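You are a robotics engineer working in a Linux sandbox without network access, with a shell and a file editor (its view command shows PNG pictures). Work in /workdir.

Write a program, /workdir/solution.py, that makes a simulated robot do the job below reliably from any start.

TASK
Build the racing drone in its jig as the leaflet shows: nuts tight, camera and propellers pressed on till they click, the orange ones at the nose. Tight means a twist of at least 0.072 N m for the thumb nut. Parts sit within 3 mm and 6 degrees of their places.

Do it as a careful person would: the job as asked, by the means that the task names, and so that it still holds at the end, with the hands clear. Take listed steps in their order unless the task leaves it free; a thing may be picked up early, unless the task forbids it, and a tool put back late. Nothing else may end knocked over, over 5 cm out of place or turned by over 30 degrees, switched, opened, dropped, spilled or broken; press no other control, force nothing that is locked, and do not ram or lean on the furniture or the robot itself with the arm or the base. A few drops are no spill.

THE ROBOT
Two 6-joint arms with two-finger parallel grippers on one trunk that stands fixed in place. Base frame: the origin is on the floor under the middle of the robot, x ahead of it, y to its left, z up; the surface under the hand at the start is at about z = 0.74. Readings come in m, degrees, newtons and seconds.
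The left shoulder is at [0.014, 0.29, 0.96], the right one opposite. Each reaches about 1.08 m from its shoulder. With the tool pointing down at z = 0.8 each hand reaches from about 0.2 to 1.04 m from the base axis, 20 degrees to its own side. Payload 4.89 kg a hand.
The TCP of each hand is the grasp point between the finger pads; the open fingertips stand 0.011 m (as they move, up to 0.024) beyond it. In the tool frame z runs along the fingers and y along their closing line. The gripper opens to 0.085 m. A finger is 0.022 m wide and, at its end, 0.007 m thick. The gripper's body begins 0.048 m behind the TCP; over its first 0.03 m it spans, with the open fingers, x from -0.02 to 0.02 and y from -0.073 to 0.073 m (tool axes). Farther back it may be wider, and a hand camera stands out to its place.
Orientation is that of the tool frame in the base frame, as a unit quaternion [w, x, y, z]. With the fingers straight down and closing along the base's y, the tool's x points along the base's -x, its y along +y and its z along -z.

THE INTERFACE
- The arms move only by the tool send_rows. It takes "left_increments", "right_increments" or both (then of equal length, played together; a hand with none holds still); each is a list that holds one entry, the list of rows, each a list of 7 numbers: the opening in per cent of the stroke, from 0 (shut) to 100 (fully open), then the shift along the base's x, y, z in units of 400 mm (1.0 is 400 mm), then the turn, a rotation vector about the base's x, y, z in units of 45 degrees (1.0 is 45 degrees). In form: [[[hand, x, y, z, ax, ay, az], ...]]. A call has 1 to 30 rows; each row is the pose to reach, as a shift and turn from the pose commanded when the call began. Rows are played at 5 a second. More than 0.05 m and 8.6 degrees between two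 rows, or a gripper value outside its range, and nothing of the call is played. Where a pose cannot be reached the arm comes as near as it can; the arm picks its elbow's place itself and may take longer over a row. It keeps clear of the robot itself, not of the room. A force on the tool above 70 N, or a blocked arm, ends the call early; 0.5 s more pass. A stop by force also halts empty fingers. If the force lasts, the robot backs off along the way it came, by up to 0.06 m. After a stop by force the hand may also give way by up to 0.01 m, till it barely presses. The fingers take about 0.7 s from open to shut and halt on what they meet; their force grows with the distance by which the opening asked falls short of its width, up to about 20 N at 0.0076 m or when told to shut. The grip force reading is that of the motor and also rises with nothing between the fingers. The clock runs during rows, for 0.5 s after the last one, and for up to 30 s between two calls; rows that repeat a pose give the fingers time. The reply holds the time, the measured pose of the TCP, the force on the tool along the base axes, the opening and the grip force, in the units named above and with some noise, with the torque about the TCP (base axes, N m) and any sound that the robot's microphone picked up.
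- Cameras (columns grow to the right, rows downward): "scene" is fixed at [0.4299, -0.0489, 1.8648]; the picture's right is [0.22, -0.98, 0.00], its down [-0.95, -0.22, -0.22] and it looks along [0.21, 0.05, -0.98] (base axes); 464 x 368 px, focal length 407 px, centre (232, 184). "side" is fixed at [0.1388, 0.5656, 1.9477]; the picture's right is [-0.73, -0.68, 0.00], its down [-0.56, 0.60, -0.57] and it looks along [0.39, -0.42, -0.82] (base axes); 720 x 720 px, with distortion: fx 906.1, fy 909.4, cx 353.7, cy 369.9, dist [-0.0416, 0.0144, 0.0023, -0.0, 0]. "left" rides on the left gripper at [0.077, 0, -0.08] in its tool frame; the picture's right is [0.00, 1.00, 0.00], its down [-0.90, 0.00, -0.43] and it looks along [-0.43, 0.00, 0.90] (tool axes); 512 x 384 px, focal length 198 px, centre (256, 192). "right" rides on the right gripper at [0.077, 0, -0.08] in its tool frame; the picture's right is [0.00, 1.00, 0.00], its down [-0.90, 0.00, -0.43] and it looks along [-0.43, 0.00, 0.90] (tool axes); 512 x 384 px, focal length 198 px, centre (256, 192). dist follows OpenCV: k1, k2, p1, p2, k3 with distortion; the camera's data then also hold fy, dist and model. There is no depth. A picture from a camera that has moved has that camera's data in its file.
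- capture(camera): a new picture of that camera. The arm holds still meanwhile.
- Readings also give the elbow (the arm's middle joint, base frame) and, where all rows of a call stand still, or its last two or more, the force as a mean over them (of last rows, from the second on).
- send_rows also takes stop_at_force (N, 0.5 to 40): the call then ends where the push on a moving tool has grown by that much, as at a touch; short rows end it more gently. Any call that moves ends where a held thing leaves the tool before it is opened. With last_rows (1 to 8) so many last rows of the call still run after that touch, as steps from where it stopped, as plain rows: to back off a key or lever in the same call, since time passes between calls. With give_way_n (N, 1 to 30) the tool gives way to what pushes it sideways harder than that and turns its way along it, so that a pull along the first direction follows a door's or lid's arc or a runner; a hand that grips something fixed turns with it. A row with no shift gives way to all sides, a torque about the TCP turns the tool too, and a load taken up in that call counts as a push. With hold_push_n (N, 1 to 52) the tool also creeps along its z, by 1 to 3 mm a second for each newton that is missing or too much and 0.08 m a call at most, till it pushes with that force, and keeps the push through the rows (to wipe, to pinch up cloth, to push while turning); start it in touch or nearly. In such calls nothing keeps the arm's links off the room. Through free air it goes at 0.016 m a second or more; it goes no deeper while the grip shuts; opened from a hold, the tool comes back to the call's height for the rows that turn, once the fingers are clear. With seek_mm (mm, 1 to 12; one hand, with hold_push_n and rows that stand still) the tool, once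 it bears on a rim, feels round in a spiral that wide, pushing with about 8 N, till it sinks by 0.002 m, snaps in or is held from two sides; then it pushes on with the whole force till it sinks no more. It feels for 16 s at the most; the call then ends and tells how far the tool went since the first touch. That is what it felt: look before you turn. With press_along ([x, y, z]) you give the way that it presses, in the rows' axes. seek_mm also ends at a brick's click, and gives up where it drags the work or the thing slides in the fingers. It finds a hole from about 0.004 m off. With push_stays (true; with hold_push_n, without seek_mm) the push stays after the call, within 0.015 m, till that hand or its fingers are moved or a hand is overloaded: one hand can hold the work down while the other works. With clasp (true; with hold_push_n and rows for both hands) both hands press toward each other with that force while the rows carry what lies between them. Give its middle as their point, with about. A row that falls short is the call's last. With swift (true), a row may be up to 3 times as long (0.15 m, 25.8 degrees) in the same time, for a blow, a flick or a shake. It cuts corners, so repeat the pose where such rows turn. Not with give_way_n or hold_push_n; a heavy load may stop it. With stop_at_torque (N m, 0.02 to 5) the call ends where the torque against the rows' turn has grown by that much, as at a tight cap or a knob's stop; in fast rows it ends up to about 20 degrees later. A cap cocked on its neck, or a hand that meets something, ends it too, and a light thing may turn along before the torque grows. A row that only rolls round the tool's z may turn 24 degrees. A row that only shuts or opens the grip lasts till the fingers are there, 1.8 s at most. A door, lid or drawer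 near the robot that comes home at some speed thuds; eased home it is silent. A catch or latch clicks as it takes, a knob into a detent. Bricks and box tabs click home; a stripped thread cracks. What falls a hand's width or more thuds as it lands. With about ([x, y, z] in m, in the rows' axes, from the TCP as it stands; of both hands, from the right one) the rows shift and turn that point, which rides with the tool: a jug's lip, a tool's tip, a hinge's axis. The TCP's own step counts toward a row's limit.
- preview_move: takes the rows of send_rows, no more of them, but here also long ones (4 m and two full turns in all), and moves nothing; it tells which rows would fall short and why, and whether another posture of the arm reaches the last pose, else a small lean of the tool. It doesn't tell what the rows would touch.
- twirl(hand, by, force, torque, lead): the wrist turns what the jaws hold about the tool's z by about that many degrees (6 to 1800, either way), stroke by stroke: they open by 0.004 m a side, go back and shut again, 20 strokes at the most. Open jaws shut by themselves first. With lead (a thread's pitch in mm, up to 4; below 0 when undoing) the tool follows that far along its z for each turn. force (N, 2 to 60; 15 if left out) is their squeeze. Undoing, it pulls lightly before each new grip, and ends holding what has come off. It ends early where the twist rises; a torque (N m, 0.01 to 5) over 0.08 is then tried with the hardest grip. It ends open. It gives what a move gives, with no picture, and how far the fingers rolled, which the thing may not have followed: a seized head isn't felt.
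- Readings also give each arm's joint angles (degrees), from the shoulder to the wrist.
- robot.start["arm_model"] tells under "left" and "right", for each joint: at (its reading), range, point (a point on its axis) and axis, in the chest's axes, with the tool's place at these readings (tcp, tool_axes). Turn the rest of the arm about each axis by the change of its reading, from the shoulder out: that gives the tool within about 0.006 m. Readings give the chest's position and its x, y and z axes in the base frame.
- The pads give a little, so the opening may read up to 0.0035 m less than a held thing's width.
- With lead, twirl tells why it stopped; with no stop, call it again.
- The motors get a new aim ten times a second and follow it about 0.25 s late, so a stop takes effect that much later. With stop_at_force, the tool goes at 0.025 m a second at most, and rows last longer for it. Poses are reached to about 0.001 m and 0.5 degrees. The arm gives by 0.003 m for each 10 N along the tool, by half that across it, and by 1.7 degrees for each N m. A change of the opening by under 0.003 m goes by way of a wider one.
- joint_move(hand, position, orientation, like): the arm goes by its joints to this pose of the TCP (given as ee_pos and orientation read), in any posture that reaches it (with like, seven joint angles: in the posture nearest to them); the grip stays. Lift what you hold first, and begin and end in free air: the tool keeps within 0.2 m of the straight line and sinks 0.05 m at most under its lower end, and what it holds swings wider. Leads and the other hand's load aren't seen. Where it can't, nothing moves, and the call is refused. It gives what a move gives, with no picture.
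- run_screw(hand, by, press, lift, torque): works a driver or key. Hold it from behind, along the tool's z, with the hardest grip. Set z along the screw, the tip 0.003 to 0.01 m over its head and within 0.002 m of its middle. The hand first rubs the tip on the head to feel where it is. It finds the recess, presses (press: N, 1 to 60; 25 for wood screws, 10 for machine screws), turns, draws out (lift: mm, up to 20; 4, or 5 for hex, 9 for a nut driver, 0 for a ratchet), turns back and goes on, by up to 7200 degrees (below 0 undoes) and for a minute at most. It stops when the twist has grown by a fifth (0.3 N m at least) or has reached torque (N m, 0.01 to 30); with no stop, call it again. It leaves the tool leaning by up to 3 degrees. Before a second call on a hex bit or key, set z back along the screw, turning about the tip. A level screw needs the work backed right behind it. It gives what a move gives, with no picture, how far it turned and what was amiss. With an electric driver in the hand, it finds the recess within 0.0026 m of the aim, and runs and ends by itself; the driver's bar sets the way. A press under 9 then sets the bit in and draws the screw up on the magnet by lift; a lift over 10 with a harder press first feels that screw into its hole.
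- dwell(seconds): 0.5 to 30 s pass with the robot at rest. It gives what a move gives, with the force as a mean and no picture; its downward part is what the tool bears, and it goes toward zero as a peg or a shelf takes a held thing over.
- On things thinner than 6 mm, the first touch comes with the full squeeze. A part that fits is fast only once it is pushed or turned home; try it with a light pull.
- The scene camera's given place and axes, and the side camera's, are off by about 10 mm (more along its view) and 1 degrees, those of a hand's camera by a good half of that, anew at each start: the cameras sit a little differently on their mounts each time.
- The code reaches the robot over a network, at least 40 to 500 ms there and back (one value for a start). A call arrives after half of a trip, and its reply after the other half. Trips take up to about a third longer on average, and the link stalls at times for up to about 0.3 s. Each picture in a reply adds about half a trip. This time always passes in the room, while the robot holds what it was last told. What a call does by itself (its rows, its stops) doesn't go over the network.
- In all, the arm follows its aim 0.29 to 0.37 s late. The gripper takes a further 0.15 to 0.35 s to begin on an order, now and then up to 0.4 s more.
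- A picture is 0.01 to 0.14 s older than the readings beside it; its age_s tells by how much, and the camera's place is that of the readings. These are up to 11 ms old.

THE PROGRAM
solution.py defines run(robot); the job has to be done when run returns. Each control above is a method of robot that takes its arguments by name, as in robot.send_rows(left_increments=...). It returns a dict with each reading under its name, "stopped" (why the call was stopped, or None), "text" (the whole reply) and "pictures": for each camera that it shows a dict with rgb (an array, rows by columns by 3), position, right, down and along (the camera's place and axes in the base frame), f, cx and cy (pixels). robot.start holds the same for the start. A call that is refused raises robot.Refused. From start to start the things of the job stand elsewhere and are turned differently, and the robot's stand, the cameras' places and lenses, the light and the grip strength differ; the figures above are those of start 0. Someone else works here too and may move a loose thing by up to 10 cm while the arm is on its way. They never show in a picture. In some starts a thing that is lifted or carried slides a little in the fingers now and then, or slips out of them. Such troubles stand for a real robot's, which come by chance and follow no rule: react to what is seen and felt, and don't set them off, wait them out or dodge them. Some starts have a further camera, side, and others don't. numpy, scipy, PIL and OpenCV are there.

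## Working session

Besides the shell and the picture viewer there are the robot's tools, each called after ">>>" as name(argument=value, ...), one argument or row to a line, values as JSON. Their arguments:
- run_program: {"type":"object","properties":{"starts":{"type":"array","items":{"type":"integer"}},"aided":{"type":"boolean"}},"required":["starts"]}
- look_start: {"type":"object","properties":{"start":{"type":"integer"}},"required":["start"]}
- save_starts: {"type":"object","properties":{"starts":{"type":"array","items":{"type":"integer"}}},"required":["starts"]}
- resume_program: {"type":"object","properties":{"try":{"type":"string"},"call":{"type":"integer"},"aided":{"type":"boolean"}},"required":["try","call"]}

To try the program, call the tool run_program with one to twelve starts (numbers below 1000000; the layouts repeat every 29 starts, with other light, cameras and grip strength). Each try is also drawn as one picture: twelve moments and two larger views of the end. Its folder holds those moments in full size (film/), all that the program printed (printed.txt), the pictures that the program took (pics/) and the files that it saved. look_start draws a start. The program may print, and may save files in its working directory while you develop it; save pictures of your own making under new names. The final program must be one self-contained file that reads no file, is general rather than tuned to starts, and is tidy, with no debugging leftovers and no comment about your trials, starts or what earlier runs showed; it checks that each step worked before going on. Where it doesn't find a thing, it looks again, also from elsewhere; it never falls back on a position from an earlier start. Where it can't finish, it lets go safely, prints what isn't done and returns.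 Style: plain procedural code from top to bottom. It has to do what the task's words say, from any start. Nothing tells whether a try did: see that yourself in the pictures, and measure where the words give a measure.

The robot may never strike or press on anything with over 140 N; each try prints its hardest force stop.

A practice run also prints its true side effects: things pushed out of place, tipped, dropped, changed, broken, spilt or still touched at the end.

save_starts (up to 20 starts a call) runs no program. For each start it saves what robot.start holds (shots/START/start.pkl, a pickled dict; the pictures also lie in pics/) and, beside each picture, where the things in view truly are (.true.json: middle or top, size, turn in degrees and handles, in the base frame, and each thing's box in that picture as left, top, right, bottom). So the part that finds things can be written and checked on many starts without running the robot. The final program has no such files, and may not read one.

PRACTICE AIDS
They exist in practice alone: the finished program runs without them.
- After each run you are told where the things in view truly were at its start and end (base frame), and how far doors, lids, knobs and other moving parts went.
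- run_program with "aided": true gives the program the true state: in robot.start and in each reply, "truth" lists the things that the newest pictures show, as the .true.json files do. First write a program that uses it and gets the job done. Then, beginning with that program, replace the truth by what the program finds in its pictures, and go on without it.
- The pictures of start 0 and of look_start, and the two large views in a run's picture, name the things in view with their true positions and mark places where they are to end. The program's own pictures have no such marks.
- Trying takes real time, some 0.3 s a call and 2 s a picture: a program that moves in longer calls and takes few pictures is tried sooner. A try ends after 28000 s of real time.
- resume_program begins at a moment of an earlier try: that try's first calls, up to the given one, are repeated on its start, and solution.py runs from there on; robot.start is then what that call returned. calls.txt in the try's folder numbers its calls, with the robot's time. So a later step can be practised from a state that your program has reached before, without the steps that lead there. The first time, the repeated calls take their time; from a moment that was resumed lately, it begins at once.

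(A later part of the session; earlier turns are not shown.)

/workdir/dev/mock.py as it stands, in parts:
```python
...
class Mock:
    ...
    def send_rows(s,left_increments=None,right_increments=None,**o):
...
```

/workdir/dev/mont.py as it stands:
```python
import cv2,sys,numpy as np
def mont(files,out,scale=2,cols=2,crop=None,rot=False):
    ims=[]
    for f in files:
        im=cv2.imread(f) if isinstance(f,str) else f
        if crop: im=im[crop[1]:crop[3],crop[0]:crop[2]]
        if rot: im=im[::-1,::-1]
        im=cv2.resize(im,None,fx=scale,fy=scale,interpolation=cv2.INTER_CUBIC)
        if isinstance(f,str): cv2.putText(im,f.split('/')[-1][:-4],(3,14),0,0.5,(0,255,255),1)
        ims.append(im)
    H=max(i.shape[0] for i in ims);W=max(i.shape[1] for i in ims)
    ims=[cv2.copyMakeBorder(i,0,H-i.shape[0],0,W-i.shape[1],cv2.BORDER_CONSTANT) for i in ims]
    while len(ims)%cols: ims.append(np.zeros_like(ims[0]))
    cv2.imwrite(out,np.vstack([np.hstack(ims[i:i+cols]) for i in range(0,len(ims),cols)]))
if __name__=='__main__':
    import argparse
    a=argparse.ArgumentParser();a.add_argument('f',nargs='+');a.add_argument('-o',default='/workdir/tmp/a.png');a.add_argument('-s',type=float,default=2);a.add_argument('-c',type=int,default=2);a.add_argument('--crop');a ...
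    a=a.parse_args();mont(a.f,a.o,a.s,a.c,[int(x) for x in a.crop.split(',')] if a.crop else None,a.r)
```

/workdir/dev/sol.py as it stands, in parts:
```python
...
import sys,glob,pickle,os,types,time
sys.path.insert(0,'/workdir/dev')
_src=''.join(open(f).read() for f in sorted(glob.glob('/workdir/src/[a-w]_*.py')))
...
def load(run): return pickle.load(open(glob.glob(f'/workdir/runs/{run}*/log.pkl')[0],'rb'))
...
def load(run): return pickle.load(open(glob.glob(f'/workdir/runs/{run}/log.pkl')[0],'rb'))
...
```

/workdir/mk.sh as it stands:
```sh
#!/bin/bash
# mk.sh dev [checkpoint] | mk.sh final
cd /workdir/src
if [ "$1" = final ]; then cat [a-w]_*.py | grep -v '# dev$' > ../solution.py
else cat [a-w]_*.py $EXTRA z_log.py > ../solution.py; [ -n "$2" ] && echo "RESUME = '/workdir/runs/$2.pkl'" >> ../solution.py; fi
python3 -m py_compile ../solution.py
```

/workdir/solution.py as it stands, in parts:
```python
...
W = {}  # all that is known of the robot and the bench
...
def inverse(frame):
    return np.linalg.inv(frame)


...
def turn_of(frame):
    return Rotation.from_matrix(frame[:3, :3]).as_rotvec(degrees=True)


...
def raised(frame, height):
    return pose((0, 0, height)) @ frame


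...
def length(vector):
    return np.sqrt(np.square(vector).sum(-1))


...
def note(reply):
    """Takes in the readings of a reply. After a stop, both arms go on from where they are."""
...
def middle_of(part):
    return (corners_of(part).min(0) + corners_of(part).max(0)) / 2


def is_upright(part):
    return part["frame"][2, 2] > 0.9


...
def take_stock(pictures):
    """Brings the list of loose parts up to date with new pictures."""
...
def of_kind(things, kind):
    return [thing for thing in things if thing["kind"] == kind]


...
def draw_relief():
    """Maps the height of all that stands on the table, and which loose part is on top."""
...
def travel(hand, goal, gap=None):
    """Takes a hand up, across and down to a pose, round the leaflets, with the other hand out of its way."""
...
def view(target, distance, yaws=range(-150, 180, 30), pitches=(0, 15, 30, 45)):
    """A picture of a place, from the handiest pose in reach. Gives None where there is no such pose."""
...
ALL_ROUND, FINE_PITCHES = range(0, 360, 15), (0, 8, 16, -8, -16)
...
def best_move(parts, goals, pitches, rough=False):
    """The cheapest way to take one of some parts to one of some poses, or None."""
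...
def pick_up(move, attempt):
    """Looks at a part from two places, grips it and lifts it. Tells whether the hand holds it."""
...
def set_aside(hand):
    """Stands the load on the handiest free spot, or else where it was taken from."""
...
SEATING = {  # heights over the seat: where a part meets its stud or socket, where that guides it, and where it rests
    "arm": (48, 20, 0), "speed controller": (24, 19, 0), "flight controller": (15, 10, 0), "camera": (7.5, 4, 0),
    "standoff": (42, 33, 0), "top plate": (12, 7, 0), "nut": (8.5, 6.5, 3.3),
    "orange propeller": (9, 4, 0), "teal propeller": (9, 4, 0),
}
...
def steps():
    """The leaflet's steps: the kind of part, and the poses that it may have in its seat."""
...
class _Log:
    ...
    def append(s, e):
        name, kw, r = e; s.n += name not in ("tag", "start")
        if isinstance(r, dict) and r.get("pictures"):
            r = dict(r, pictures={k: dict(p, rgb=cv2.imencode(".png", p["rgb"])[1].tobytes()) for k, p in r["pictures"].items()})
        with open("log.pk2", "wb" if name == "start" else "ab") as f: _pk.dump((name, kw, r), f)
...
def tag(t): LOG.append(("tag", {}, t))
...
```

View /workdir/tmp/p.png

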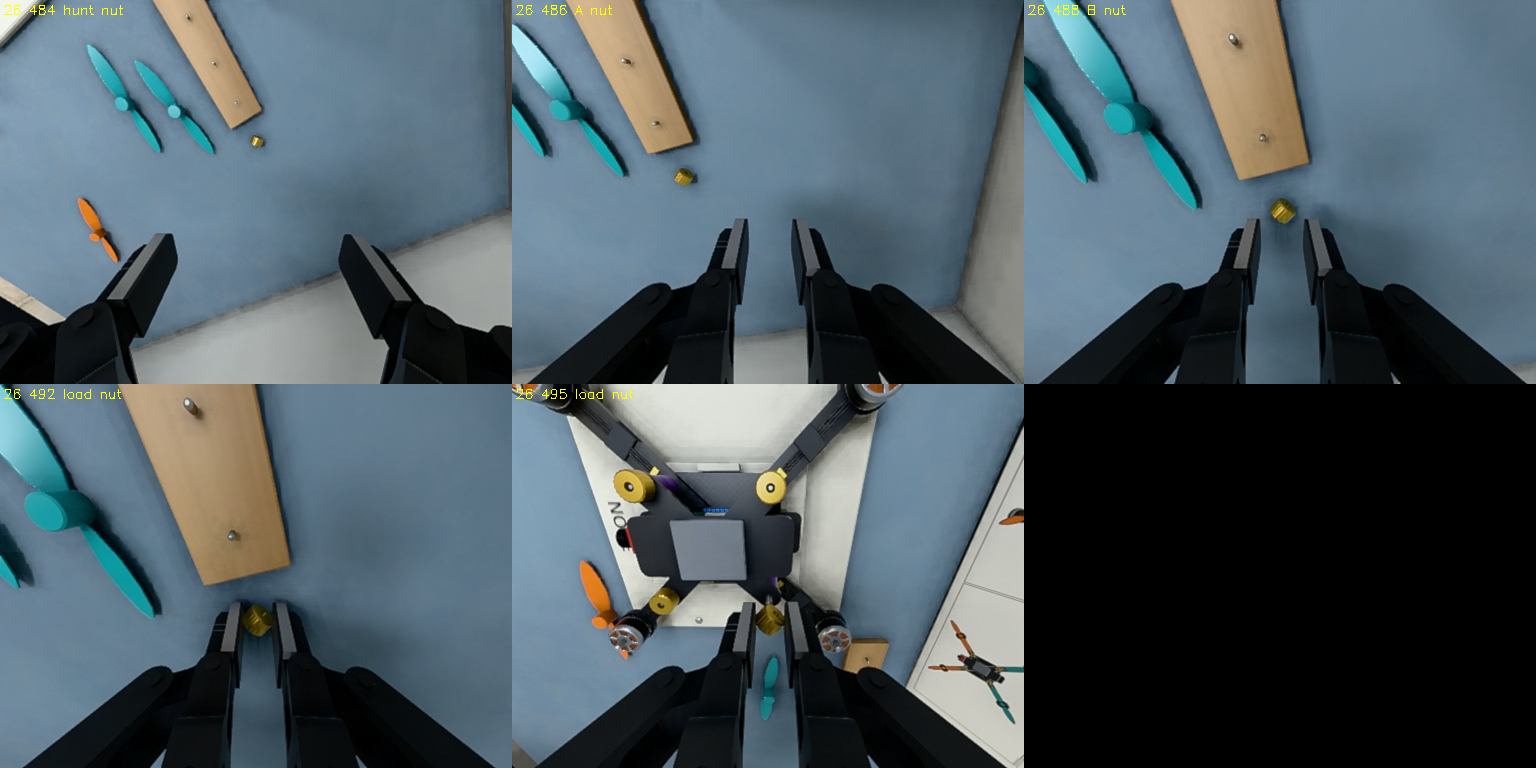

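```bash
cd /workdir; for f in runs/01[3469]_*/out.txt; do awk -v f=$f '/^MOVE/{m=$0} /LOST|NOT ON|NOT SEATED|grip failed|no room|NO MOVE|STRADDLE/{print substr(f,6,12), substr(m,6,34), "|", substr($0,1,95)}' $f; done | cut -c1-150
```

```text
013_start11/ arm left final 4 [428.19 306.91 74 |   #69 t=126.1 r=1 grip failed: err [0. 0. 0.] F [0.1 0.1 0.6] T [-0.02, -0.03, 0.0] gap 25.3 st
013_start11/ standoff right aside 50 [ 640.08 - | NO MOVE [array([645.34, -82.25, 745.82, 141.02]), array([635.79, -65.07, 745.82, 142.38])]
013_start12/ teal propeller right final 4 [ 703 |   #484 t=1162.4 r=3 NOT ON: err [ 0.78 -0.67  1.2 ] F [-0.3 -1.6  0.1] T [0.01, 0.01, 0.0] gap 
013_start13/ arm left final 16 [599.44 371.74 7 |   #123 t=238.3 r=1 NOT ON: err [-0.58 -0.92  1.  ] F [-0.2  1.  -1.2] T [0.03, 0.0, -0.01] gap 
013_start13/ arm left final 3 [ 514.57 -116.81  |   #144 t=272.9 r=3 NOT ON: err [-0.05  1.35  0.7 ] F [ 0.1 -0.4 -0.4] T [-0.03, -0.06, -0.05] g
013_start13/ arm left final 3 [ 514.57 -116.81  |   #164 t=306.3 r=3 NOT ON: err [-0.37 -1.73 -0.7 ] F [ 0.1 -0.9 -0.5] T [0.0, -0.04, -0.03] gap
013_start13/ arm left final 3 [ 514.57 -116.81  |   #185 t=341.5 r=3 NOT ON: err [-0.87 -0.42 -0.3 ] F [ 0.8  0.9 -1.6] T [0.01, -0.01, 0.0] gap 
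013_start15/ arm left final 13 [502.54 267.1  7 |   NOT SEATED
013_start16/ teal propeller right final 5 [ 763 |   #502 t=1126.2 r=1 LOST: err [0. 0. 0.] F [-0.5  0.8 -0.7] T [-0.02, -0.01, 0.01] gap 0.1 stop
013_start17/ camera left final 15 [688.21 467.6 |   NOT SEATED
013_start17/ camera left final 15 [688.21 467.6 | NO MOVE [array([571.11,  19.01, 740.  ,  -2.4 ])]
013_start2/o camera left final 12 [902.64 255.2 |   NOT SEATED
013_start2/o camera left final 12 [902.64 255.2 | NO MOVE [array([ 574.44,  -81.58,  740.  , -177.43])]
013_start6/o speed controller left final 23 [ 5 |   #164 t=291.8 r=4 NOT ON: err [-0.71  0.09 -0.2 ] F [-0.7 -0.6  0. ] T [0.0, 0.01, 0.01] gap 4
013_start6/o teal propeller right final 4 [ 640 |   #524 t=1109.7 r=4 NOT ON: err [ 1.31  1.04 -0.5 ] F [ 0.1  0.6 -0.5] T [0.01, -0.02, 0.01] ga
013_start6/o teal propeller right final 3 [ 688 |   #567 t=1173.8 r=3 NOT ON: err [ 0.47 -0.29  0.6 ] F [-0.5 -0.2 -0.4] T [0.01, -0.04, 0.03] ga
013_start6/o teal propeller right final 2 [412. |   #594 t=1212.1 r=3 NOT ON: err [-0.28 -0.79  1.  ] F [0.  0.2 0.8] T [0.03, 0.01, 0.01] gap 14
013_start6/o teal propeller right final 1 [412. |   #612 t=1239.6 r=3 NOT ON: err [-0.56  1.35 -0.8 ] F [0.5 0.2 0.3] T [-0.01, 0.01, -0.01] gap 
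013_start6/o teal propeller right final 1 [412. |   #630 t=1266.8 r=3 NOT ON: err [ 2.32 -0.24  0.1 ] F [-0.3 -0.6  1.2] T [-0.01, -0.01, 0.03] g
013_start6/o teal propeller right final 1 [412. |   #633 t=1272.1 r=3 LOST: err [0. 0. 0.] F [ 0.1 -0.2 -0.1] T [-0.04, -0.01, -0.02] gap 0.2 sto
013_start6/o orange propeller right final 4 [ 5 |   #674 t=1338.4 r=5 NOT ON: err [-0.33 -1.3  -0.6 ] F [ 0.4  0.  -0.2] T [-0.03, -0.02, 0.0] ga
013_start7/o speed controller left final 15 [42 |   #139 t=247.9 r=39 NOT ON: err [0. 0. 0.] F [1.4 1.9 5.7] T [-0.04, -0.18, 0.06] gap 42.1 the 
014_start22/ speed controller left final 14 [47 |   #140 t=291.1 r=2 grip failed: err [-0.16  1.47  1.83] F [ 0.3  0.7 -0.7] T [0.0, -0.01, 0.0] 
014_start22/ flight controller left final 15 [8 |   #170 t=352.7 r=2 grip failed: err [0.08 0.5  2.41] F [0.6 0.2 1.2] T [-0.02, -0.02, -0.01] ga
014_start22/ flight controller left final 25 [8 |   #176 t=364.6 r=2 grip failed: err [0.14 0.51 1.71] F [-0.3 -0.9 -0.3] T [-0.03, -0.01, -0.05]
014_start22/ flight controller left final 35 [8 |   #182 t=376.2 r=1 grip failed: err [-0.69  1.08  1.91] F [-0.6  0.6  0.4] T [-0.01, -0.01, -0.
014_start22/ flight controller left final 60 [8 |   #189 t=393.7 r=2 grip failed: err [-0.42  1.4   2.21] F [-0.6 -0.4 -0.1] T [-0.01, 0.01, 0.02
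014_start22/ flight controller left final 80 [8 |   #195 t=405.2 r=2 grip failed: err [-1.64  1.72  2.81] F [ 0.4 -0.2  0.2] T [0.01, -0.02, -0.0
014_start22/ standoff right final 11 [ 658.49 - |   #246 t=500.9 r=2 grip failed: err [-1.51  1.82  2.2 ] F [-0.7 -1.6 -0.4] T [0.0, -0.02, -0.01
014_start22/ standoff right final 11 [844.21 -7 |   #252 t=512.0 r=2 grip failed: err [-1.52  1.35  1.5 ] F [ 0.2 -0.4  0.5] T [0.03, 0.02, 0.0] 
014_start22/ standoff right final 9 [847.37 -18 |   #258 t=522.5 r=1 grip failed: err [-2.5   1.18  4.  ] F [-0.2 -0.1 -0.4] T [0.02, -0.01, 0.0]
014_start22/ standoff right final 21 [844.42 -7 |   #264 t=534.9 r=2 grip failed: err [-1.74  0.8   3.1 ] F [-0.6 -0.4  0.8] T [-0.03, 0.02, 0.02
014_start22/ standoff right final 19 [847.4  -1 |   #270 t=546.0 r=2 grip failed: err [-2.17  0.22  3.  ] F [ 0.1  0.3 -0.3] T [-0.03, 0.0, -0.02
014_start22/ standoff right final 21 [ 658.91 - |   #276 t=558.6 r=1 grip failed: err [-1.14  0.42  1.9 ] F [ 0.3 -0.5  0. ] T [0.01, 0.04, -0.01
014_start22/ standoff right final 21 [ 824.4  - |   #282 t=569.0 r=1 grip failed: err [-1.33  1.13  1.81] F [ 0.  -0.5 -0.6] T [0.0, 0.02, 0.01] 
014_start22/ standoff right final 32 [ 658.94 - |   #288 t=582.1 r=1 grip failed: err [-3.03  0.94  3.3 ] F [-1.1  0.3  0. ] T [-0.04, 0.02, 0.0]
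014_start22/ standoff right final 31 [844.14 -7 |   #294 t=594.2 r=1 grip failed: err [-0.44 -0.42  2.6 ] F [ 0.1 -0.2  0.6] T [0.01, 0.01, 0.01]
014_start22/ standoff right final 29 [847.47 -1 |   #300 t=605.1 r=2 grip failed: err [-1.01  0.18  3.  ] F [-0.2  0.6 -1.8] T [0.0, -0.04, 0.0] 
014_start22/ standoff right final 38 [ 824.66 - |   #307 t=621.8 r=2 grip failed: err [-1.65  1.7   1.81] F [ 0.4 -0.8  0.1] T [0.01, 0.01, 0.0] 
014_start22/ standoff right final 39 [ 658.73 - |   #313 t=633.1 r=2 grip failed: err [-0.37  0.47  2.4 ] F [ 0.7  0.2 -0.6] T [0.04, -0.02, 0.01
014_start22/ standoff right final 41 [844.04 -7 |   #319 t=645.0 r=1 grip failed: err [-1.64  0.53  2.7 ] F [-0.7  0.   1.2] T [0.01, -0.02, -0.0
014_start22/ standoff right final 39 [847.31 -1 |   #325 t=656.0 r=2 grip failed: err [-0.75  0.26  2.3 ] F [0.6 0.3 0.9] T [0.01, 0.0, -0.01] ga
014_start24/ standoff right final 10 [ 550.17 - |   #234 t=402.6 r=2 grip failed: err [0.45 2.61 1.5 ] F [0.4 0.6 0.6] T [0.04, 0.04, 0.0] gap 20
014_start24/ standoff right final 10 [ 754.26 - |   #240 t=411.3 r=2 grip failed: err [0.54 3.38 2.02] F [-0.1 -0.1  0.1] T [0.0, 0.0, 0.0] gap 2
014_start24/ standoff right final 8 [ 787.69 -3 |   #246 t=419.7 r=2 grip failed: err [0.43 3.15 1.8 ] F [-0.2 -0.1 -0.3] T [0.0, -0.01, 0.01] ga
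014_start24/ standoff right final 21 [ 754.66 - |   #252 t=429.9 r=2 grip failed: err [-0.36  4.43  2.88] F [-0.5  0.4  0.1] T [0.01, 0.01, 0.0] 
014_start25/ teal propeller right final 3 [ 801 |   #474 t=1018.4 r=1 grip failed: err [ 0.03 -0.86  1.52] F [-0.2  0.7  0.2] T [0.02, 0.02, -0.0
014_start26/ speed controller left final 14 [65 |   #135 t=262.4 r=3 LOST: err [0. 0. 0.] F [-0.6  0.2  0.7] T [-0.03, -0.03, 0.0] gap 0.0 stoppe
014_start43/ camera left final 8 [842.7  293.7  |   #199 t=349.8 r=5 NOT ON: err [-0.45 -0.23 -0.9 ] F [ 0.6 -0.1 -0.5] T [0.01, 0.01, -0.02] gap
014_start43/ orange propeller right final 4 [ 6 |   #509 t=1090.7 r=1 grip failed: err [-0.96 -0.15  2.62] F [ 0.9 -0.3 -0.4] T [-0.01, 0.02, 0.0
014_start43/ orange propeller right final 5 [ 6 |   #519 t=1109.1 r=2 grip failed: err [-0.13  0.56  2.42] F [0.7 0.7 0.1] T [-0.01, 0.02, -0.01]
014_start43/ orange propeller right final 16 [  |   #529 t=1128.2 r=2 grip failed: err [0.28 1.02 1.52] F [-0.4 -0.8 -0.1] T [-0.02, 0.0, 0.0] ga
014_start43/ orange propeller right final 17 [  |   #539 t=1147.0 r=1 grip failed: err [-0.93  0.69  1.72] F [-0.3 -0.2  0.6] T [-0.01, -0.01, 0.
014_start43/ orange propeller right final 27 [  |   #549 t=1166.1 r=1 grip failed: err [-0.47  0.72  2.12] F [-0.1 -0.4  0.7] T [0.0, -0.02, 0.02
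014_start48/ orange propeller right final 5 [ 6 |   #555 t=1273.7 r=2 grip failed: err [0.19 0.39 1.52] F [0.7 0.1 0.7] T [-0.01, -0.02, -0.05] g
014_start52/ arm left final 6 [886.73 289.77 74 |   #120 t=257.9 r=5 NOT ON: err [0.9  0.84 0.7 ] F [ 1.4 -0.2 -0.5] T [0.03, -0.02, 0.01] gap 16
014_start52/ flight controller left final 13 [7 | NO MOVE [array([1109.67,  226.56,  740.  ,  -70.13])]
014_start56/ standoff right final 22 [ 944.51 - |   #268 t=450.6 r=1 grip failed: err [0.3  0.58 3.71] F [-0.4 -0.7  0.3] T [-0.01, 0.0, 0.01] ga
014_start56/ standoff right final 18 [920.01 -7 |   #274 t=458.5 r=2 grip failed: err [0.37 1.29 5.01] F [0.6 1.3 0.4] T [0.03, -0.01, 0.04] gap 
014_start56/ standoff right final 30 [920.25 -6 |   #280 t=468.2 r=2 grip failed: err [0.58 1.45 3.51] F [0.6 0.1 0.5] T [0.0, 0.0, -0.02] gap 20
014_start56/ standoff right final 28 [ 944.92 - |   #286 t=476.3 r=1 grip failed: err [0.21 1.32 3.51] F [-0.3  0.   0.2] T [-0.02, -0.01, 0.0] g
014_start56/ standoff right final 43 [ 944.85 - |   #292 t=486.4 r=1 grip failed: err [0.19 0.96 4.31] F [ 0.1  0.4 -0.3] T [-0.01, 0.02, 0.02] g
014_start56/ standoff right final 41 [920.28 -6 |   #298 t=495.1 r=1 grip failed: err [0.53 0.63 3.61] F [ 0.2 -0.8  0.3] T [-0.02, -0.02, -0.05]
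014_start56/ standoff right final 61 [919.7  -6 |   #305 t=511.3 r=2 grip failed: err [0.9  0.55 3.71] F [ 0.2 -0.6  0.2] T [0.0, 0.0, -0.01] gap
014_start56/ standoff right final 50 [ 944.76 - |   #311 t=519.5 r=2 grip failed: err [0.5  0.99 4.01] F [0.4 0.3 0.8] T [0.01, 0.01, 0.01] gap 2
014_start56/ standoff right final 70 [ 945.16 - |   #317 t=528.8 r=2 grip failed: err [0.52 0.98 4.92] F [-0.6  0.6  0. ] T [-0.03, 0.0, 0.0] gap
014_start56/ standoff right final 85 [920.06 -7 |   #323 t=538.1 r=2 grip failed: err [0.14 0.14 4.11] F [ 0.8 -0.3  0.3] T [0.02, 0.0, -0.01] ga
014_start56/ standoff right final 94 [ 944.87 - |   #329 t=547.2 r=2 grip failed: err [0.5  1.42 3.81] F [-0.8 -0.8 -0.3] T [0.0, -0.01, -0.02] g
014_start56/ standoff right final 96 [920.59 -6 |   #335 t=557.0 r=1 grip failed: err [0.75 1.72 4.11] F [ 0.8  0.1 -0.4] T [0.0, 0.0, -0.03] gap
014_start56/ standoff right final 103 [ 945.13  |   #341 t=565.3 r=2 grip failed: err [0.92 0.93 4.41] F [ 0.6 -0.1  0.5] T [0.03, 0.0, -0.02] ga
014_start56/ standoff right final 109 [920.21 - |   #347 t=576.1 r=2 grip failed: err [1.06 1.1  4.41] F [ 0.3 -0.2 -0.8] T [0.0, -0.02, -0.01] g
016_start47/ arm left final 14 [ 786.16  532.77 |   #138 t=313.3 r=4 NOT ON: err [-0.89  0.66 -0.6 ] F [-0.2 -0.8 -0.2] T [0.0, 0.01, -0.02] gap 
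016_start51/ camera left final 7 [807.26 256.13 |   #173 t=361.0 r=3 NOT ON: err [-0.43 -0.49 -1.2 ] F [-0.3 -1.1  0.5] T [-0.03, -0.02, 0.0] gap
016_start72/ speed controller left final 23 [ 8 |   #150 t=288.1 r=5 NOT ON: err [0.35 0.03 0.3 ] F [-0.5  0.3 -0.5] T [0.01, -0.01, -0.02] gap 4
016_start81/ camera left final 5 [679.27 175.8  |   #220 t=397.6 r=3 NOT ON: err [-0.08  0.48  0.2 ] F [ 0.5 -0.5 -0.6] T [0.01, -0.01, -0.01] ga
019_start117 teal propeller right final 5 [ 747 |   #608 t=1477.9 r=4 NOT ON: err [-1.03  0.35  1.  ] F [-0.3 -0.1  0.4] T [-0.02, -0.01, 0.0] ga
019_start125 flight controller left final 17 [7 |   #164 t=304.7 r=1 NOT ON: err [ 0.43  1.13 -0.5 ] F [-0.6  0.3 -0.7] T [0.01, -0.01, 0.02] gap
019_start125 standoff right final 20 [ 948.88 - |   #293 t=521.0 r=3 LOST: err [0. 0. 0.] F [-0.9  0.3 -0.5] T [-0.06, -0.03, -0.01] gap 0.0 stop
019_start125 standoff right final 20 [ 948.88 - | NO MOVE [array([ 917.96, -254.93,  745.82,   70.89])]
019_start126 arm left final 6 [509.7  416.78 74 |   #74 t=125.5 r=3 NOT ON: err [-0.27  0.34  0.4 ] F [ 0.9 -0.1 -0.6] T [0.01, 0.02, -0.03] gap 
019_start126 camera left final 12 [682.25 317.5 |   #215 t=355.2 r=6 NOT ON: err [-0.7   0.02  0.3 ] F [ 0.6  0.5 -0.3] T [0.02, 0.02, -0.01] gap
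019_start126 top plate right final 18 [ 580.79  |   #327 t=537.2 r=5 NOT ON: err [-1.02  1.16  1.3 ] F [ 0.8  0.1 -0.1] T [0.02, -0.01, 0.01] gap
019_start126 nut right final 13 [ 770.16 -357.1 |   #391 t=675.0 r=3 LOST: err [0. 0. 0.] F [ 0.6 -1.9 -1.2] T [0.2, 0.09, -0.01] gap 0.0 stopped
019_start126 nut right final 10 [ 763.28 -311.8 |   #502 t=933.6 r=208 NOT ON: err [0. 0. 0.] F [-2.1  1.3  7.5] T [0.0, 0.07, 0.0] gap 17.4 the 
019_start126 nut right final 10 [ 551.15 -129.6 |   NOT SEATED
019_start126 nut right aside 70 [651.31 -49.52  | NO MOVE [array([704.49,  94.07, 747.1 ,   5.  ])]
019_start133 arm left final 8 [ 797.41  285.73  |   #59 t=119.7 r=5 NOT ON: err [-0.54  1.08  0.2 ] F [ 0.3 -0.9  0.1] T [-0.01, 0.01, 0.0] gap 1
019_start135 speed controller left final 16 [88 |   #168 t=298.5 r=4 NOT ON: err [ 0.93 -0.27 -0.8 ] F [ 0.4 -0.5 -0.2] T [-0.01, 0.02, -0.03] ga
```

```bash
cd /workdir; for f in runs/019_*/out.txt; do echo $f $(grep -c centred $f) $(grep -E "twirl" $f | grep -c "torque asked"); grep "  drone" $f | cut -c8-130 | sed -n '1p;$p'; done
```

```text
runs/019_start116/out.txt 6 4
 [ 0.02 -0.11  0.06] 0.76 rel [-0.2  3.1  1.7 -0.3] [-0.1  3.1  1.9 -0.1]
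 [0.5  0.71 0.26] 0.55 rel [ 1.2 -1.   1.   0.5] [1.9 0.4 0.7 0.9]
runs/019_start117/out.txt 5 4
 [ 0.35  0.47 -0.68] 0.7 rel [3.2 3.5 1.7 1.4] [ 1.8  2.6 -0.4 -0.2]
 [-0.37  0.54 -0.02] 0.73 rel [-1.1  1.   0.7  0.9] [-0.5  1.1  0.5  0.2]
runs/019_start118/out.txt 6 4
 [ 0.46 -0.47 -0.2 ] 0.84 rel [ 2.3  0.6  1.4 -1.2] [ 1.2  0.1  0.9 -1. ]
 [ 0.01  0.2  -0.18] 0.8 rel [ 0.5  0.7  0.7 -0.1] [ 0.3  0.4  0.1 -0.6]
runs/019_start120/out.txt 6 4
 [ 0.38 -0.95 -0.59] 0.76 rel [1.8 0.9 4.6 0.3] [-0.4 -0.7  3.7 -0.1]
 [-0.3   0.57 -0.84] 0.7 rel [-0.6  0.4  0.5  1.7] [-1.8 -1.2 -1.5 -0.8]
runs/019_start125/out.txt 0 0
runs/019_start126/out.txt 0 0
runs/019_start127/out.txt 3 4
 [ 0.18  0.54 -0.57] 0.73 rel [-0.2  1.8  0.5  2.4] [-1.1  1.1 -1.3  0.9]
 [ 0.1  -0.16  0.15] 0.72 rel [-0.4 -0.2  0.9  0.3] [-0.3  0.1  1.2  0.8]
runs/019_start130/out.txt 8 4
 [-0.59 -0.08 -0.15] 0.77 rel [ 3.3 -0.4  3.3  1.1] [ 3.3 -1.3  3.4  0.4]
 [ 0.02 -0.09  0.32] 0.73 rel [ 1.6  0.6  0.9 -0.7] [2.2 1.3 1.7 0.1]
runs/019_start131/out.txt 7 4
 [ 0.09  0.16 -0.14] 0.73 rel [-0.8  1.7  0.4  nan] [-1.   1.6 -0.1  nan]
 [ 0.23 -0.13 -0.58] 0.66 rel [0.5 1.3 1.7 0.2] [-1.   0.1  0.4 -0.8]
runs/019_start133/out.txt 4 4
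 [ 0.06 -0.91 -0.27] 0.75 rel [ 2.1  2.1  2.5 -0.5] [ 0.8  0.9  2.5 -0.4]
 [-0.29 -0.53 -0.37] 0.76 rel [1.1 0.2 0.5 1.1] [ 0.1 -1.2  0.3  0.4]
runs/019_start135/out.txt 4 4
 [-0.2   0.22 -0.16] 0.83 rel [0.7 0.5 0.1 2.8] [ 0.7  0.2 -0.2  2.2]
 [ 0.17  0.1  -0.24] 0.82 rel [1.  0.5 1.7 1.2] [0.4 0.2 1.  0.7]
runs/019_start139/out.txt 6 4
 [-0.08  0.52 -0.84] 0.68 rel [-2.8  2.4  0.7  2.5] [-4.2  0.8 -1.4  0.2]
 [-0.01  0.03 -0.59] 0.73 rel [0.8 2.4 2.1 1. ] [-0.5  1.1  0.8 -0.4]
```

```bash
cd /workdir; cp -r src tmp/src_019; cp solution.py tmp/solution_019_dev.py; cat > src/x10.py <<'E'


import random as _rnd
DROP = [None]
_play = play
def play(hand, path, gap=None, **options):
    if DROP[0] is None or len(path) < 9 or not W["load"][hand] or options:
        return _play(hand, path, gap, **options)
    k, DROP[0] = min(DROP[0], len(path) - 3), None
    part, start = path[:k + 3], W["aim"][hand]
    wide = (W["load"][hand]["width"] + 5) / 0.85
    rows = [[W["grip"][hand] if n < k - 1 else wide, *((goal[:3, 3] - start[:3, 3]) / 400).tolist(), *(turn_of(goal @ inverse(start)) / 45).tolist()] for n, goal in enumerate(part)]
    reply = note(W["robot"].send_rows(**{hand + "_increments": [rows]}))
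    W["aim"][hand] = W["tool"][hand]; W["grip"][hand] = wide
    W["fell"] = part[k][:3, 3]
    return reply


def build():
    _rnd.seed(int(W["jig"][0, 3] * 1000))
    S = {kind: seats for kind, seats in steps()}
    done = []
    for kind in ["arm"] * 4 + ["speed controller", "flight controller", "camera", "top plate"] + ["nut"] * 4 + ["orange propeller", "teal propeller"] * 2 + ["standoff"]:
        draw_relief()
        parts = [p for p in of_kind(W["loose"], kind) if is_upright(p) and all(length(middle_of(p)[:2] - d[:2]) > 45 for k, d in done if k == kind)]
        move = best_move(parts, S[kind], (0,) if kind == "nut" else FINE_PITCHES)
        if not move or move["in the way"] or not pick_up(move, 0):
            continue
        hand = move["hand"]
        DROP[0] = _rnd.choice((4, 5, 6))
        travel(hand, raised(move["goal"] @ move["hold"], SEATING[kind][0] + 9))
        if DROP[0] is not None:
            DROP[0] = None; set_aside(hand); continue
        W["load"][hand] = None
        done.append((kind, W["fell"]))
        tag("fell " + kind)
        picture = view(np.append(W["fell"][:2], W["table"]), 200)
        print("FELL", kind, W["fell"])
        if picture: take_stock([picture])
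E
EXTRA=x10.py ./mk.sh dev
```

```text
(no output)
```

>>> run_program(
  starts=[3,5,6,7,8,12],
  aided=true,
)

```text
start 3: the program ran to its end; ended at 404 s after 277 calls; force stops 0; side effects: none; picture: runs/020_start3/film.png
truly, at the start (base frame, m): motor arm middle [0.516, 0.255, 0.757], turned 157.0 degrees; motor arm middle [0.954, 0.408, 0.757], turned -95.0 degrees; motor arm middle [0.817, 0.463, 0.757], turned -146.0 degrees; motor arm middle [0.782, 0.26, 0.757], turned -67.0 degrees; speed controller middle [0.511, 0.132, 0.744], turned -16.0 degrees; flight controller middle [0.592, 0.386, 0.744], turned -90.0 degrees; standoff middle [0.673, -0.431, 0.755], turned -105.0 degrees; standoff middle [0.649, -0.35, 0.765], turned 12.0 degrees; standoff middle [0.653, -0.104, 0.746], turned -174.0 degrees; standoff middle [0.6, -0.244, 0.755], turned -18.0 degrees; top plate middle [0.637, -0.334, 0.745], turned -90.0 degrees; push-on propeller middle [0.533, -0.194, 0.748], turned 79.0 degrees; push-on propeller middle [0.694, -0.193, 0.748], turned -102.0 degrees; push-on propeller middle [0.637, -0.197, 0.748], turned -87.0 degrees; push-on propeller middle [0.747, -0.247, 0.748], turned -84.0 degrees; thumb nut middle [0.862, -0.232, 0.745], turned -23.0 degrees
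truly, at the end (base frame, m): motor arm middle [0.483, 0.268, 0.751], turned 165.0 degrees; motor arm middle [0.903, 0.364, 0.757], turned -114.0 degrees; motor arm middle [0.783, 0.387, 0.757], turned -159.0 degrees; motor arm middle [0.782, 0.26, 0.757], turned -67.0 degrees; speed controller middle [0.498, 0.063, 0.744], turned 124.0 degrees; flight controller middle [0.613, 0.265, 0.744], turned -119.0 degrees; standoff middle [0.673, -0.431, 0.755], turned -105.0 degrees; standoff middle [0.653, -0.438, 0.746], turned -12.0 degrees; standoff middle [0.653, -0.104, 0.746], turned -174.0 degrees; standoff middle [0.674, -0.1, 0.746], turned 92.0 degrees; top plate middle [0.643, -0.13, 0.753], turned -117.0 degrees; push-on propeller middle [0.565, -0.138, 0.749], turned 60.0 degrees; push-on propeller middle [0.696, -0.19, 0.748], turned -98.0 degrees; push-on propeller middle [0.662, -0.196, 0.748], turned -15.0 degrees; push-on propeller middle [0.773, -0.042, 0.757], turned -25.0 degrees; thumb nut middle [0.734, -0.275, 0.747], turned 89.0 degrees
MB 191 real 429 cpu 45 The drone is built.

start 5: the program ran to its end; ended at 489 s after 272 calls; force stops 0; side effects: none; picture: runs/020_start5/film.png
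truly, at the start (base frame, m): motor arm middle [0.442, 0.158, 0.757], turned -52.0 degrees; motor arm middle [0.512, 0.368, 0.757], turned -174.0 degrees; motor arm middle [0.592, 0.169, 0.757], turned 97.0 degrees; motor arm middle [0.679, 0.221, 0.757], turned 122.0 degrees; speed controller middle [0.737, 0.349, 0.744], turned 48.0 degrees; flight controller middle [0.408, 0.314, 0.744], turned -94.0 degrees; standoff middle [0.798, 0.096, 0.755], turned -140.0 degrees; standoff middle [0.66, -0.474, 0.755], turned -53.0 degrees; standoff middle [0.747, -0.486, 0.755], turned -21.0 degrees; standoff middle [0.882, -0.374, 0.755], turned 83.0 degrees; top plate middle [0.411, -0.388, 0.745], turned 69.0 degrees; push-on propeller middle [0.468, -0.234, 0.748], turned -31.0 degrees; push-on propeller middle [0.649, -0.278, 0.748], turned -98.0 degrees; push-on propeller middle [0.583, -0.274, 0.748], turned -74.0 degrees; push-on propeller middle [0.709, -0.28, 0.748], turned -97.0 degrees; thumb nut middle [0.725, -0.382, 0.745], turned 117.0 degrees
truly, at the end (base frame, m): motor arm middle [0.446, 0.138, 0.757], turned -22.0 degrees; motor arm middle [0.533, 0.284, 0.757], turned 170.0 degrees; motor arm middle [0.653, 0.093, 0.763], turned 59.0 degrees; motor arm middle [0.614, 0.016, 0.774], turned 133.0 degrees; speed controller middle [0.707, 0.266, 0.744], turned 71.0 degrees; flight controller middle [0.463, 0.213, 0.744], turned -90.0 degrees; standoff middle [0.798, 0.096, 0.755], turned -140.0 degrees; standoff middle [0.66, -0.474, 0.755], turned -53.0 degrees; standoff middle [0.747, -0.486, 0.755], turned -21.0 degrees; standoff middle [0.829, -0.286, 0.746], turned 85.0 degrees; top plate middle [0.45, -0.318, 0.745], turned 74.0 degrees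; push-on propeller middle [0.499, -0.18, 0.748], turned 16.0 degrees; push-on propeller middle [0.67, -0.213, 0.748], turned -70.0 degrees; push-on propeller middle [0.558, -0.206, 0.748], turned -107.0 degrees; push-on propeller middle [0.728, -0.24, 0.748], turned -93.0 degrees; thumb nut middle [0.602, -0.155, 0.745], turned 166.0 degrees
MB 191 real 481 cpu 46 The drone is built.

start 6: the program ran to its end; ended at 340 s after 210 calls; force stops 0; side effects: none; picture: runs/020_start6/film.png
truly, at the start (base frame, m): motor arm middle [0.401, 0.125, 0.757], turned 137.0 degrees; motor arm middle [0.584, 0.246, 0.757], turned -96.0 degrees; motor arm middle [0.679, 0.342, 0.757], turned 92.0 degrees; motor arm middle [0.77, 0.266, 0.757], turned 72.0 degrees; speed controller middle [0.569, 0.417, 0.744], turned 154.0 degrees; flight controller middle [0.518, 0.237, 0.744], turned -153.0 degrees; standoff middle [0.767, -0.081, 0.755], turned 105.0 degrees; standoff middle [0.517, -0.051, 0.763], turned 161.0 degrees; standoff middle [0.5, -0.171, 0.755], turned 99.0 degrees; standoff middle [0.699, -0.482, 0.755], turned -162.0 degrees; top plate middle [0.547, -0.361, 0.745], turned -115.0 degrees; push-on propeller middle [0.557, -0.186, 0.748], turned -94.0 degrees; push-on propeller middle [0.641, -0.175, 0.748], turned -85.0 degrees; push-on propeller middle [0.598, -0.198, 0.748], turned -89.0 degrees; push-on propeller middle [0.688, -0.207, 0.748], turned -83.0 degrees; thumb nut middle [0.749, -0.334, 0.745], turned -71.0 degrees
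truly, at the end (base frame, m): motor arm middle [0.491, 0.088, 0.763], turned 128.0 degrees; motor arm middle [0.585, 0.245, 0.757], turned -97.0 degrees; motor arm middle [0.653, 0.262, 0.757], turned 104.0 degrees; motor arm middle [0.67, 0.216, 0.763], turned 101.0 degrees; speed controller middle [0.587, 0.322, 0.748], turned -176.0 degrees; flight controller middle [0.561, 0.149, 0.749], turned -129.0 degrees; standoff middle [0.681, -0.051, 0.754], turned 173.0 degrees; standoff middle [0.517, -0.051, 0.763], turned 161.0 degrees; standoff middle [0.5, -0.171, 0.755], turned 99.0 degrees; standoff middle [0.699, -0.482, 0.755], turned -162.0 degrees; top plate middle [0.573, -0.219, 0.757], turned -113.0 degrees; push-on propeller middle [0.557, -0.186, 0.749], turned -94.0 degrees; push-on propeller middle [0.674, -0.118, 0.751], turned -61.0 degrees; push-on propeller middle [0.601, -0.191, 0.751], turned -83.0 degrees; push-on propeller middle [0.703, -0.204, 0.748], turned -108.0 degrees; thumb nut middle [0.714, -0.255, 0.747], turned 84.0 degrees
MB 194 real 362 cpu 37 The drone is built.

start 7: the program ran to its end; ended at 376 s after 248 calls; force stops 0; side effects: none; picture: runs/020_start7/film.png
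truly, at the start (base frame, m): motor arm middle [0.586, 0.278, 0.757], turned -108.0 degrees; motor arm middle [0.692, 0.259, 0.757], turned 101.0 degrees; motor arm middle [0.761, 0.313, 0.757], turned 89.0 degrees; motor arm middle [0.76, 0.155, 0.757], turned 7.0 degrees; speed controller middle [0.429, 0.073, 0.744], turned -31.0 degrees; flight controller middle [0.478, 0.307, 0.744], turned 9.0 degrees; standoff middle [0.76, 0.08, 0.763], turned -120.0 degrees; standoff middle [0.648, -0.389, 0.755], turned -49.0 degrees; standoff middle [0.651, -0.065, 0.763], turned 139.0 degrees; standoff middle [0.942, -0.257, 0.755], turned -82.0 degrees; top plate middle [0.508, -0.311, 0.745], turned -110.0 degrees; push-on propeller middle [0.504, -0.1, 0.748], turned 67.0 degrees; push-on propeller middle [0.588, -0.173, 0.748], turned -74.0 degrees; push-on propeller middle [0.688, -0.179, 0.748], turned -84.0 degrees; push-on propeller middle [0.744, -0.176, 0.748], turned -84.0 degrees; thumb nut middle [0.756, -0.337, 0.745], turned -83.0 degrees
truly, at the end (base frame, m): motor arm middle [0.593, 0.254, 0.757], turned -126.0 degrees; motor arm middle [0.665, 0.185, 0.761], turned 110.0 degrees; motor arm middle [0.7, 0.214, 0.757], turned 91.0 degrees; motor arm middle [0.734, 0.142, 0.765], turned 27.0 degrees; speed controller middle [0.53, 0.041, 0.761], turned -37.0 degrees; flight controller middle [0.51, 0.252, 0.744], turned -7.0 degrees; standoff middle [0.76, 0.08, 0.763], turned -120.0 degrees; standoff middle [0.648, -0.389, 0.755], turned -49.0 degrees; standoff middle [0.525, 0.01, 0.755], turned 167.0 degrees; standoff middle [0.942, -0.257, 0.755], turned -82.0 degrees; top plate middle [0.567, -0.163, 0.758], turned -106.0 degrees; push-on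 propeller middle [0.413, -0.054, 0.748], turned 31.0 degrees; push-on propeller middle [0.589, -0.172, 0.748], turned -74.0 degrees; push-on propeller middle [0.603, -0.104, 0.76], turned -97.0 degrees; push-on propeller middle [0.736, -0.106, 0.751], turned -60.0 degrees; thumb nut middle [0.742, -0.257, 0.745], turned -49.0 degrees
MB 192 real 427 cpu 45 The drone is built.

start 8: the program ran to its end; ended at 427 s after 277 calls; force stops 0; side effects: none; picture: runs/020_start8/film.png
truly, at the start (base frame, m): motor arm middle [0.63, 0.223, 0.757], turned 122.0 degrees; motor arm middle [0.531, 0.337, 0.757], turned 173.0 degrees; motor arm middle [0.797, 0.352, 0.757], turned -133.0 degrees; motor arm middle [0.712, 0.215, 0.757], turned 88.0 degrees; speed controller middle [0.399, 0.228, 0.744], turned 107.0 degrees; flight controller middle [0.522, 0.099, 0.744], turned 142.0 degrees; standoff middle [0.445, -0.083, 0.755], turned -58.0 degrees; standoff middle [0.757, -0.503, 0.755], turned 121.0 degrees; standoff middle [0.688, -0.167, 0.763], turned -144.0 degrees; standoff middle [0.62, -0.392, 0.755], turned 124.0 degrees; top plate middle [0.493, -0.487, 0.745], turned 113.0 degrees; push-on propeller middle [0.396, -0.165, 0.748], turned -54.0 degrees; push-on propeller middle [0.631, -0.268, 0.748], turned -90.0 degrees; push-on propeller middle [0.568, -0.273, 0.748], turned -113.0 degrees; push-on propeller middle [0.695, -0.309, 0.748], turned -97.0 degrees; thumb nut middle [0.662, -0.429, 0.745], turned -61.0 degrees
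truly, at the end (base frame, m): motor arm middle [0.602, 0.041, 0.755], turned 66.0 degrees; motor arm middle [0.559, 0.163, 0.757], turned 155.0 degrees; motor arm middle [0.797, 0.352, 0.757], turned -133.0 degrees; motor arm middle [0.67, 0.138, 0.757], turned 103.0 degrees; speed controller middle [0.441, 0.166, 0.744], turned 138.0 degrees; flight controller middle [0.533, 0.073, 0.744], turned 148.0 degrees; standoff middle [0.445, -0.083, 0.755], turned -58.0 degrees; standoff middle [0.757, -0.503, 0.755], turned 121.0 degrees; standoff middle [0.484, -0.219, 0.755], turned -143.0 degrees; standoff middle [0.62, -0.392, 0.755], turned 124.0 degrees; top plate middle [0.522, -0.398, 0.745], turned 108.0 degrees; push-on propeller middle [0.396, -0.165, 0.748], turned -54.0 degrees; push-on propeller middle [0.689, -0.201, 0.751], turned -68.0 degrees; push-on propeller middle [0.446, -0.197, 0.748], turned -122.0 degrees; push-on propeller middle [0.699, -0.309, 0.748], turned -96.0 degrees; thumb nut middle [0.653, -0.197, 0.745], turned -85.0 degrees
MB 190 real 478 cpu 47 The drone is built.

start 12: the program ran to its end; ended at 506 s after 280 calls; force stops 0; side effects: none; picture: runs/020_start12/film.png
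truly, at the start (base frame, m): motor arm middle [0.394, 0.282, 0.757], turned -137.0 degrees; motor arm middle [0.562, 0.172, 0.757], turned -69.0 degrees; motor arm middle [0.866, 0.289, 0.757], turned 92.0 degrees; motor arm middle [0.38, 0.062, 0.757], turned 84.0 degrees; speed controller middle [0.699, 0.184, 0.744], turned -133.0 degrees; flight controller middle [0.67, 0.315, 0.744], turned 39.0 degrees; standoff middle [0.699, -0.01, 0.763], turned 84.0 degrees; standoff middle [0.592, 0.042, 0.763], turned -92.0 degrees; standoff middle [0.862, -0.471, 0.755], turned 112.0 degrees; standoff middle [0.604, -0.148, 0.755], turned 3.0 degrees; top plate middle [0.479, -0.181, 0.745], turned -4.0 degrees; push-on propeller middle [0.339, -0.213, 0.748], turned -138.0 degrees; push-on propeller middle [0.647, -0.246, 0.748], turned -82.0 degrees; push-on propeller middle [0.601, -0.25, 0.748], turned -92.0 degrees; push-on propeller middle [0.703, -0.238, 0.748], turned -102.0 degrees; thumb nut middle [0.598, -0.364, 0.745], turned 20.0 degrees
truly, at the end (base frame, m): motor arm middle [0.439, 0.248, 0.757], turned -154.0 degrees; motor arm middle [0.567, 0.169, 0.757], turned -102.0 degrees; motor arm middle [0.804, 0.22, 0.757], turned 98.0 degrees; motor arm middle [0.489, 0.006, 0.755], turned 100.0 degrees; speed controller middle [0.67, 0.109, 0.744], turned -125.0 degrees; flight controller middle [0.645, 0.29, 0.744], turned 31.0 degrees; standoff middle [0.699, -0.01, 0.763], turned 84.0 degrees; standoff middle [0.592, 0.042, 0.763], turned -92.0 degrees; standoff middle [0.862, -0.471, 0.755], turned 112.0 degrees; standoff middle [0.471, -0.038, 0.755], turned -2.0 degrees; top plate middle [0.532, -0.166, 0.759], turned -28.0 degrees; push-on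 propeller middle [0.424, -0.17, 0.748], turned -136.0 degrees; push-on propeller middle [0.706, -0.118, 0.773], turned -47.0 degrees; push-on propeller middle [0.562, -0.199, 0.751], turned -121.0 degrees; push-on propeller middle [0.702, -0.237, 0.748], turned -102.0 degrees; thumb nut middle [0.596, -0.282, 0.745], turned -79.0 degrees
MB 194 real 500 cpu 45 The drone is built.
```

```bash
cd /workdir; cat > dev/t35.py <<'E'
import sys; sys.path.insert(0,'/workdir/dev')
from sol import *
out={}
for run in sys.argv[1:]:
    t=''
    for name,kw,rep in load(run):
        if name=='tag': t=rep
        if name=='capture':
            if t.startswith('fell'):
                im=np.ascontiguousarray(rep['pictures'][kw['camera']]['rgb'][20:260,126:386,::-1]); k=t[5:].split()[-1]
                im=cv2.resize(im,None,fx=1.0,fy=1.0); cv2.putText(im,run[9:]+' '+t[5:9],(3,12),0,0.4,(0,255,255),1); out.setdefault(k,[]).append(im)
            t=''
def sheet(ims,name,c=6):
    while len(ims)%c: ims.append(ims[0]*0)
    cv2.imwrite(f'/workdir/tmp/{name}.png',np.vstack([np.hstack(ims[i:i+c]) for i in range(0,len(ims),c)]))
print({k:len(v) for k,v in out.items()})
sheet(out['arm']+out['camera'],'a'); sheet(out['controller']+out['plate']+out['standoff'],'b'); sheet(out['propeller'],'c')
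sheet([cv2.resize(i[40:170,60:200],(260,240),interpolation=cv2.INTER_CUBIC) for i in out['nut']],'p')
E
python3 dev/t35.py 020_start{3,5,6,7,8,12}
```

```text
{'arm': 22, 'controller': 11, 'camera': 6, 'plate': 6, 'nut': 17, 'propeller': 17, 'standoff': 3}
```

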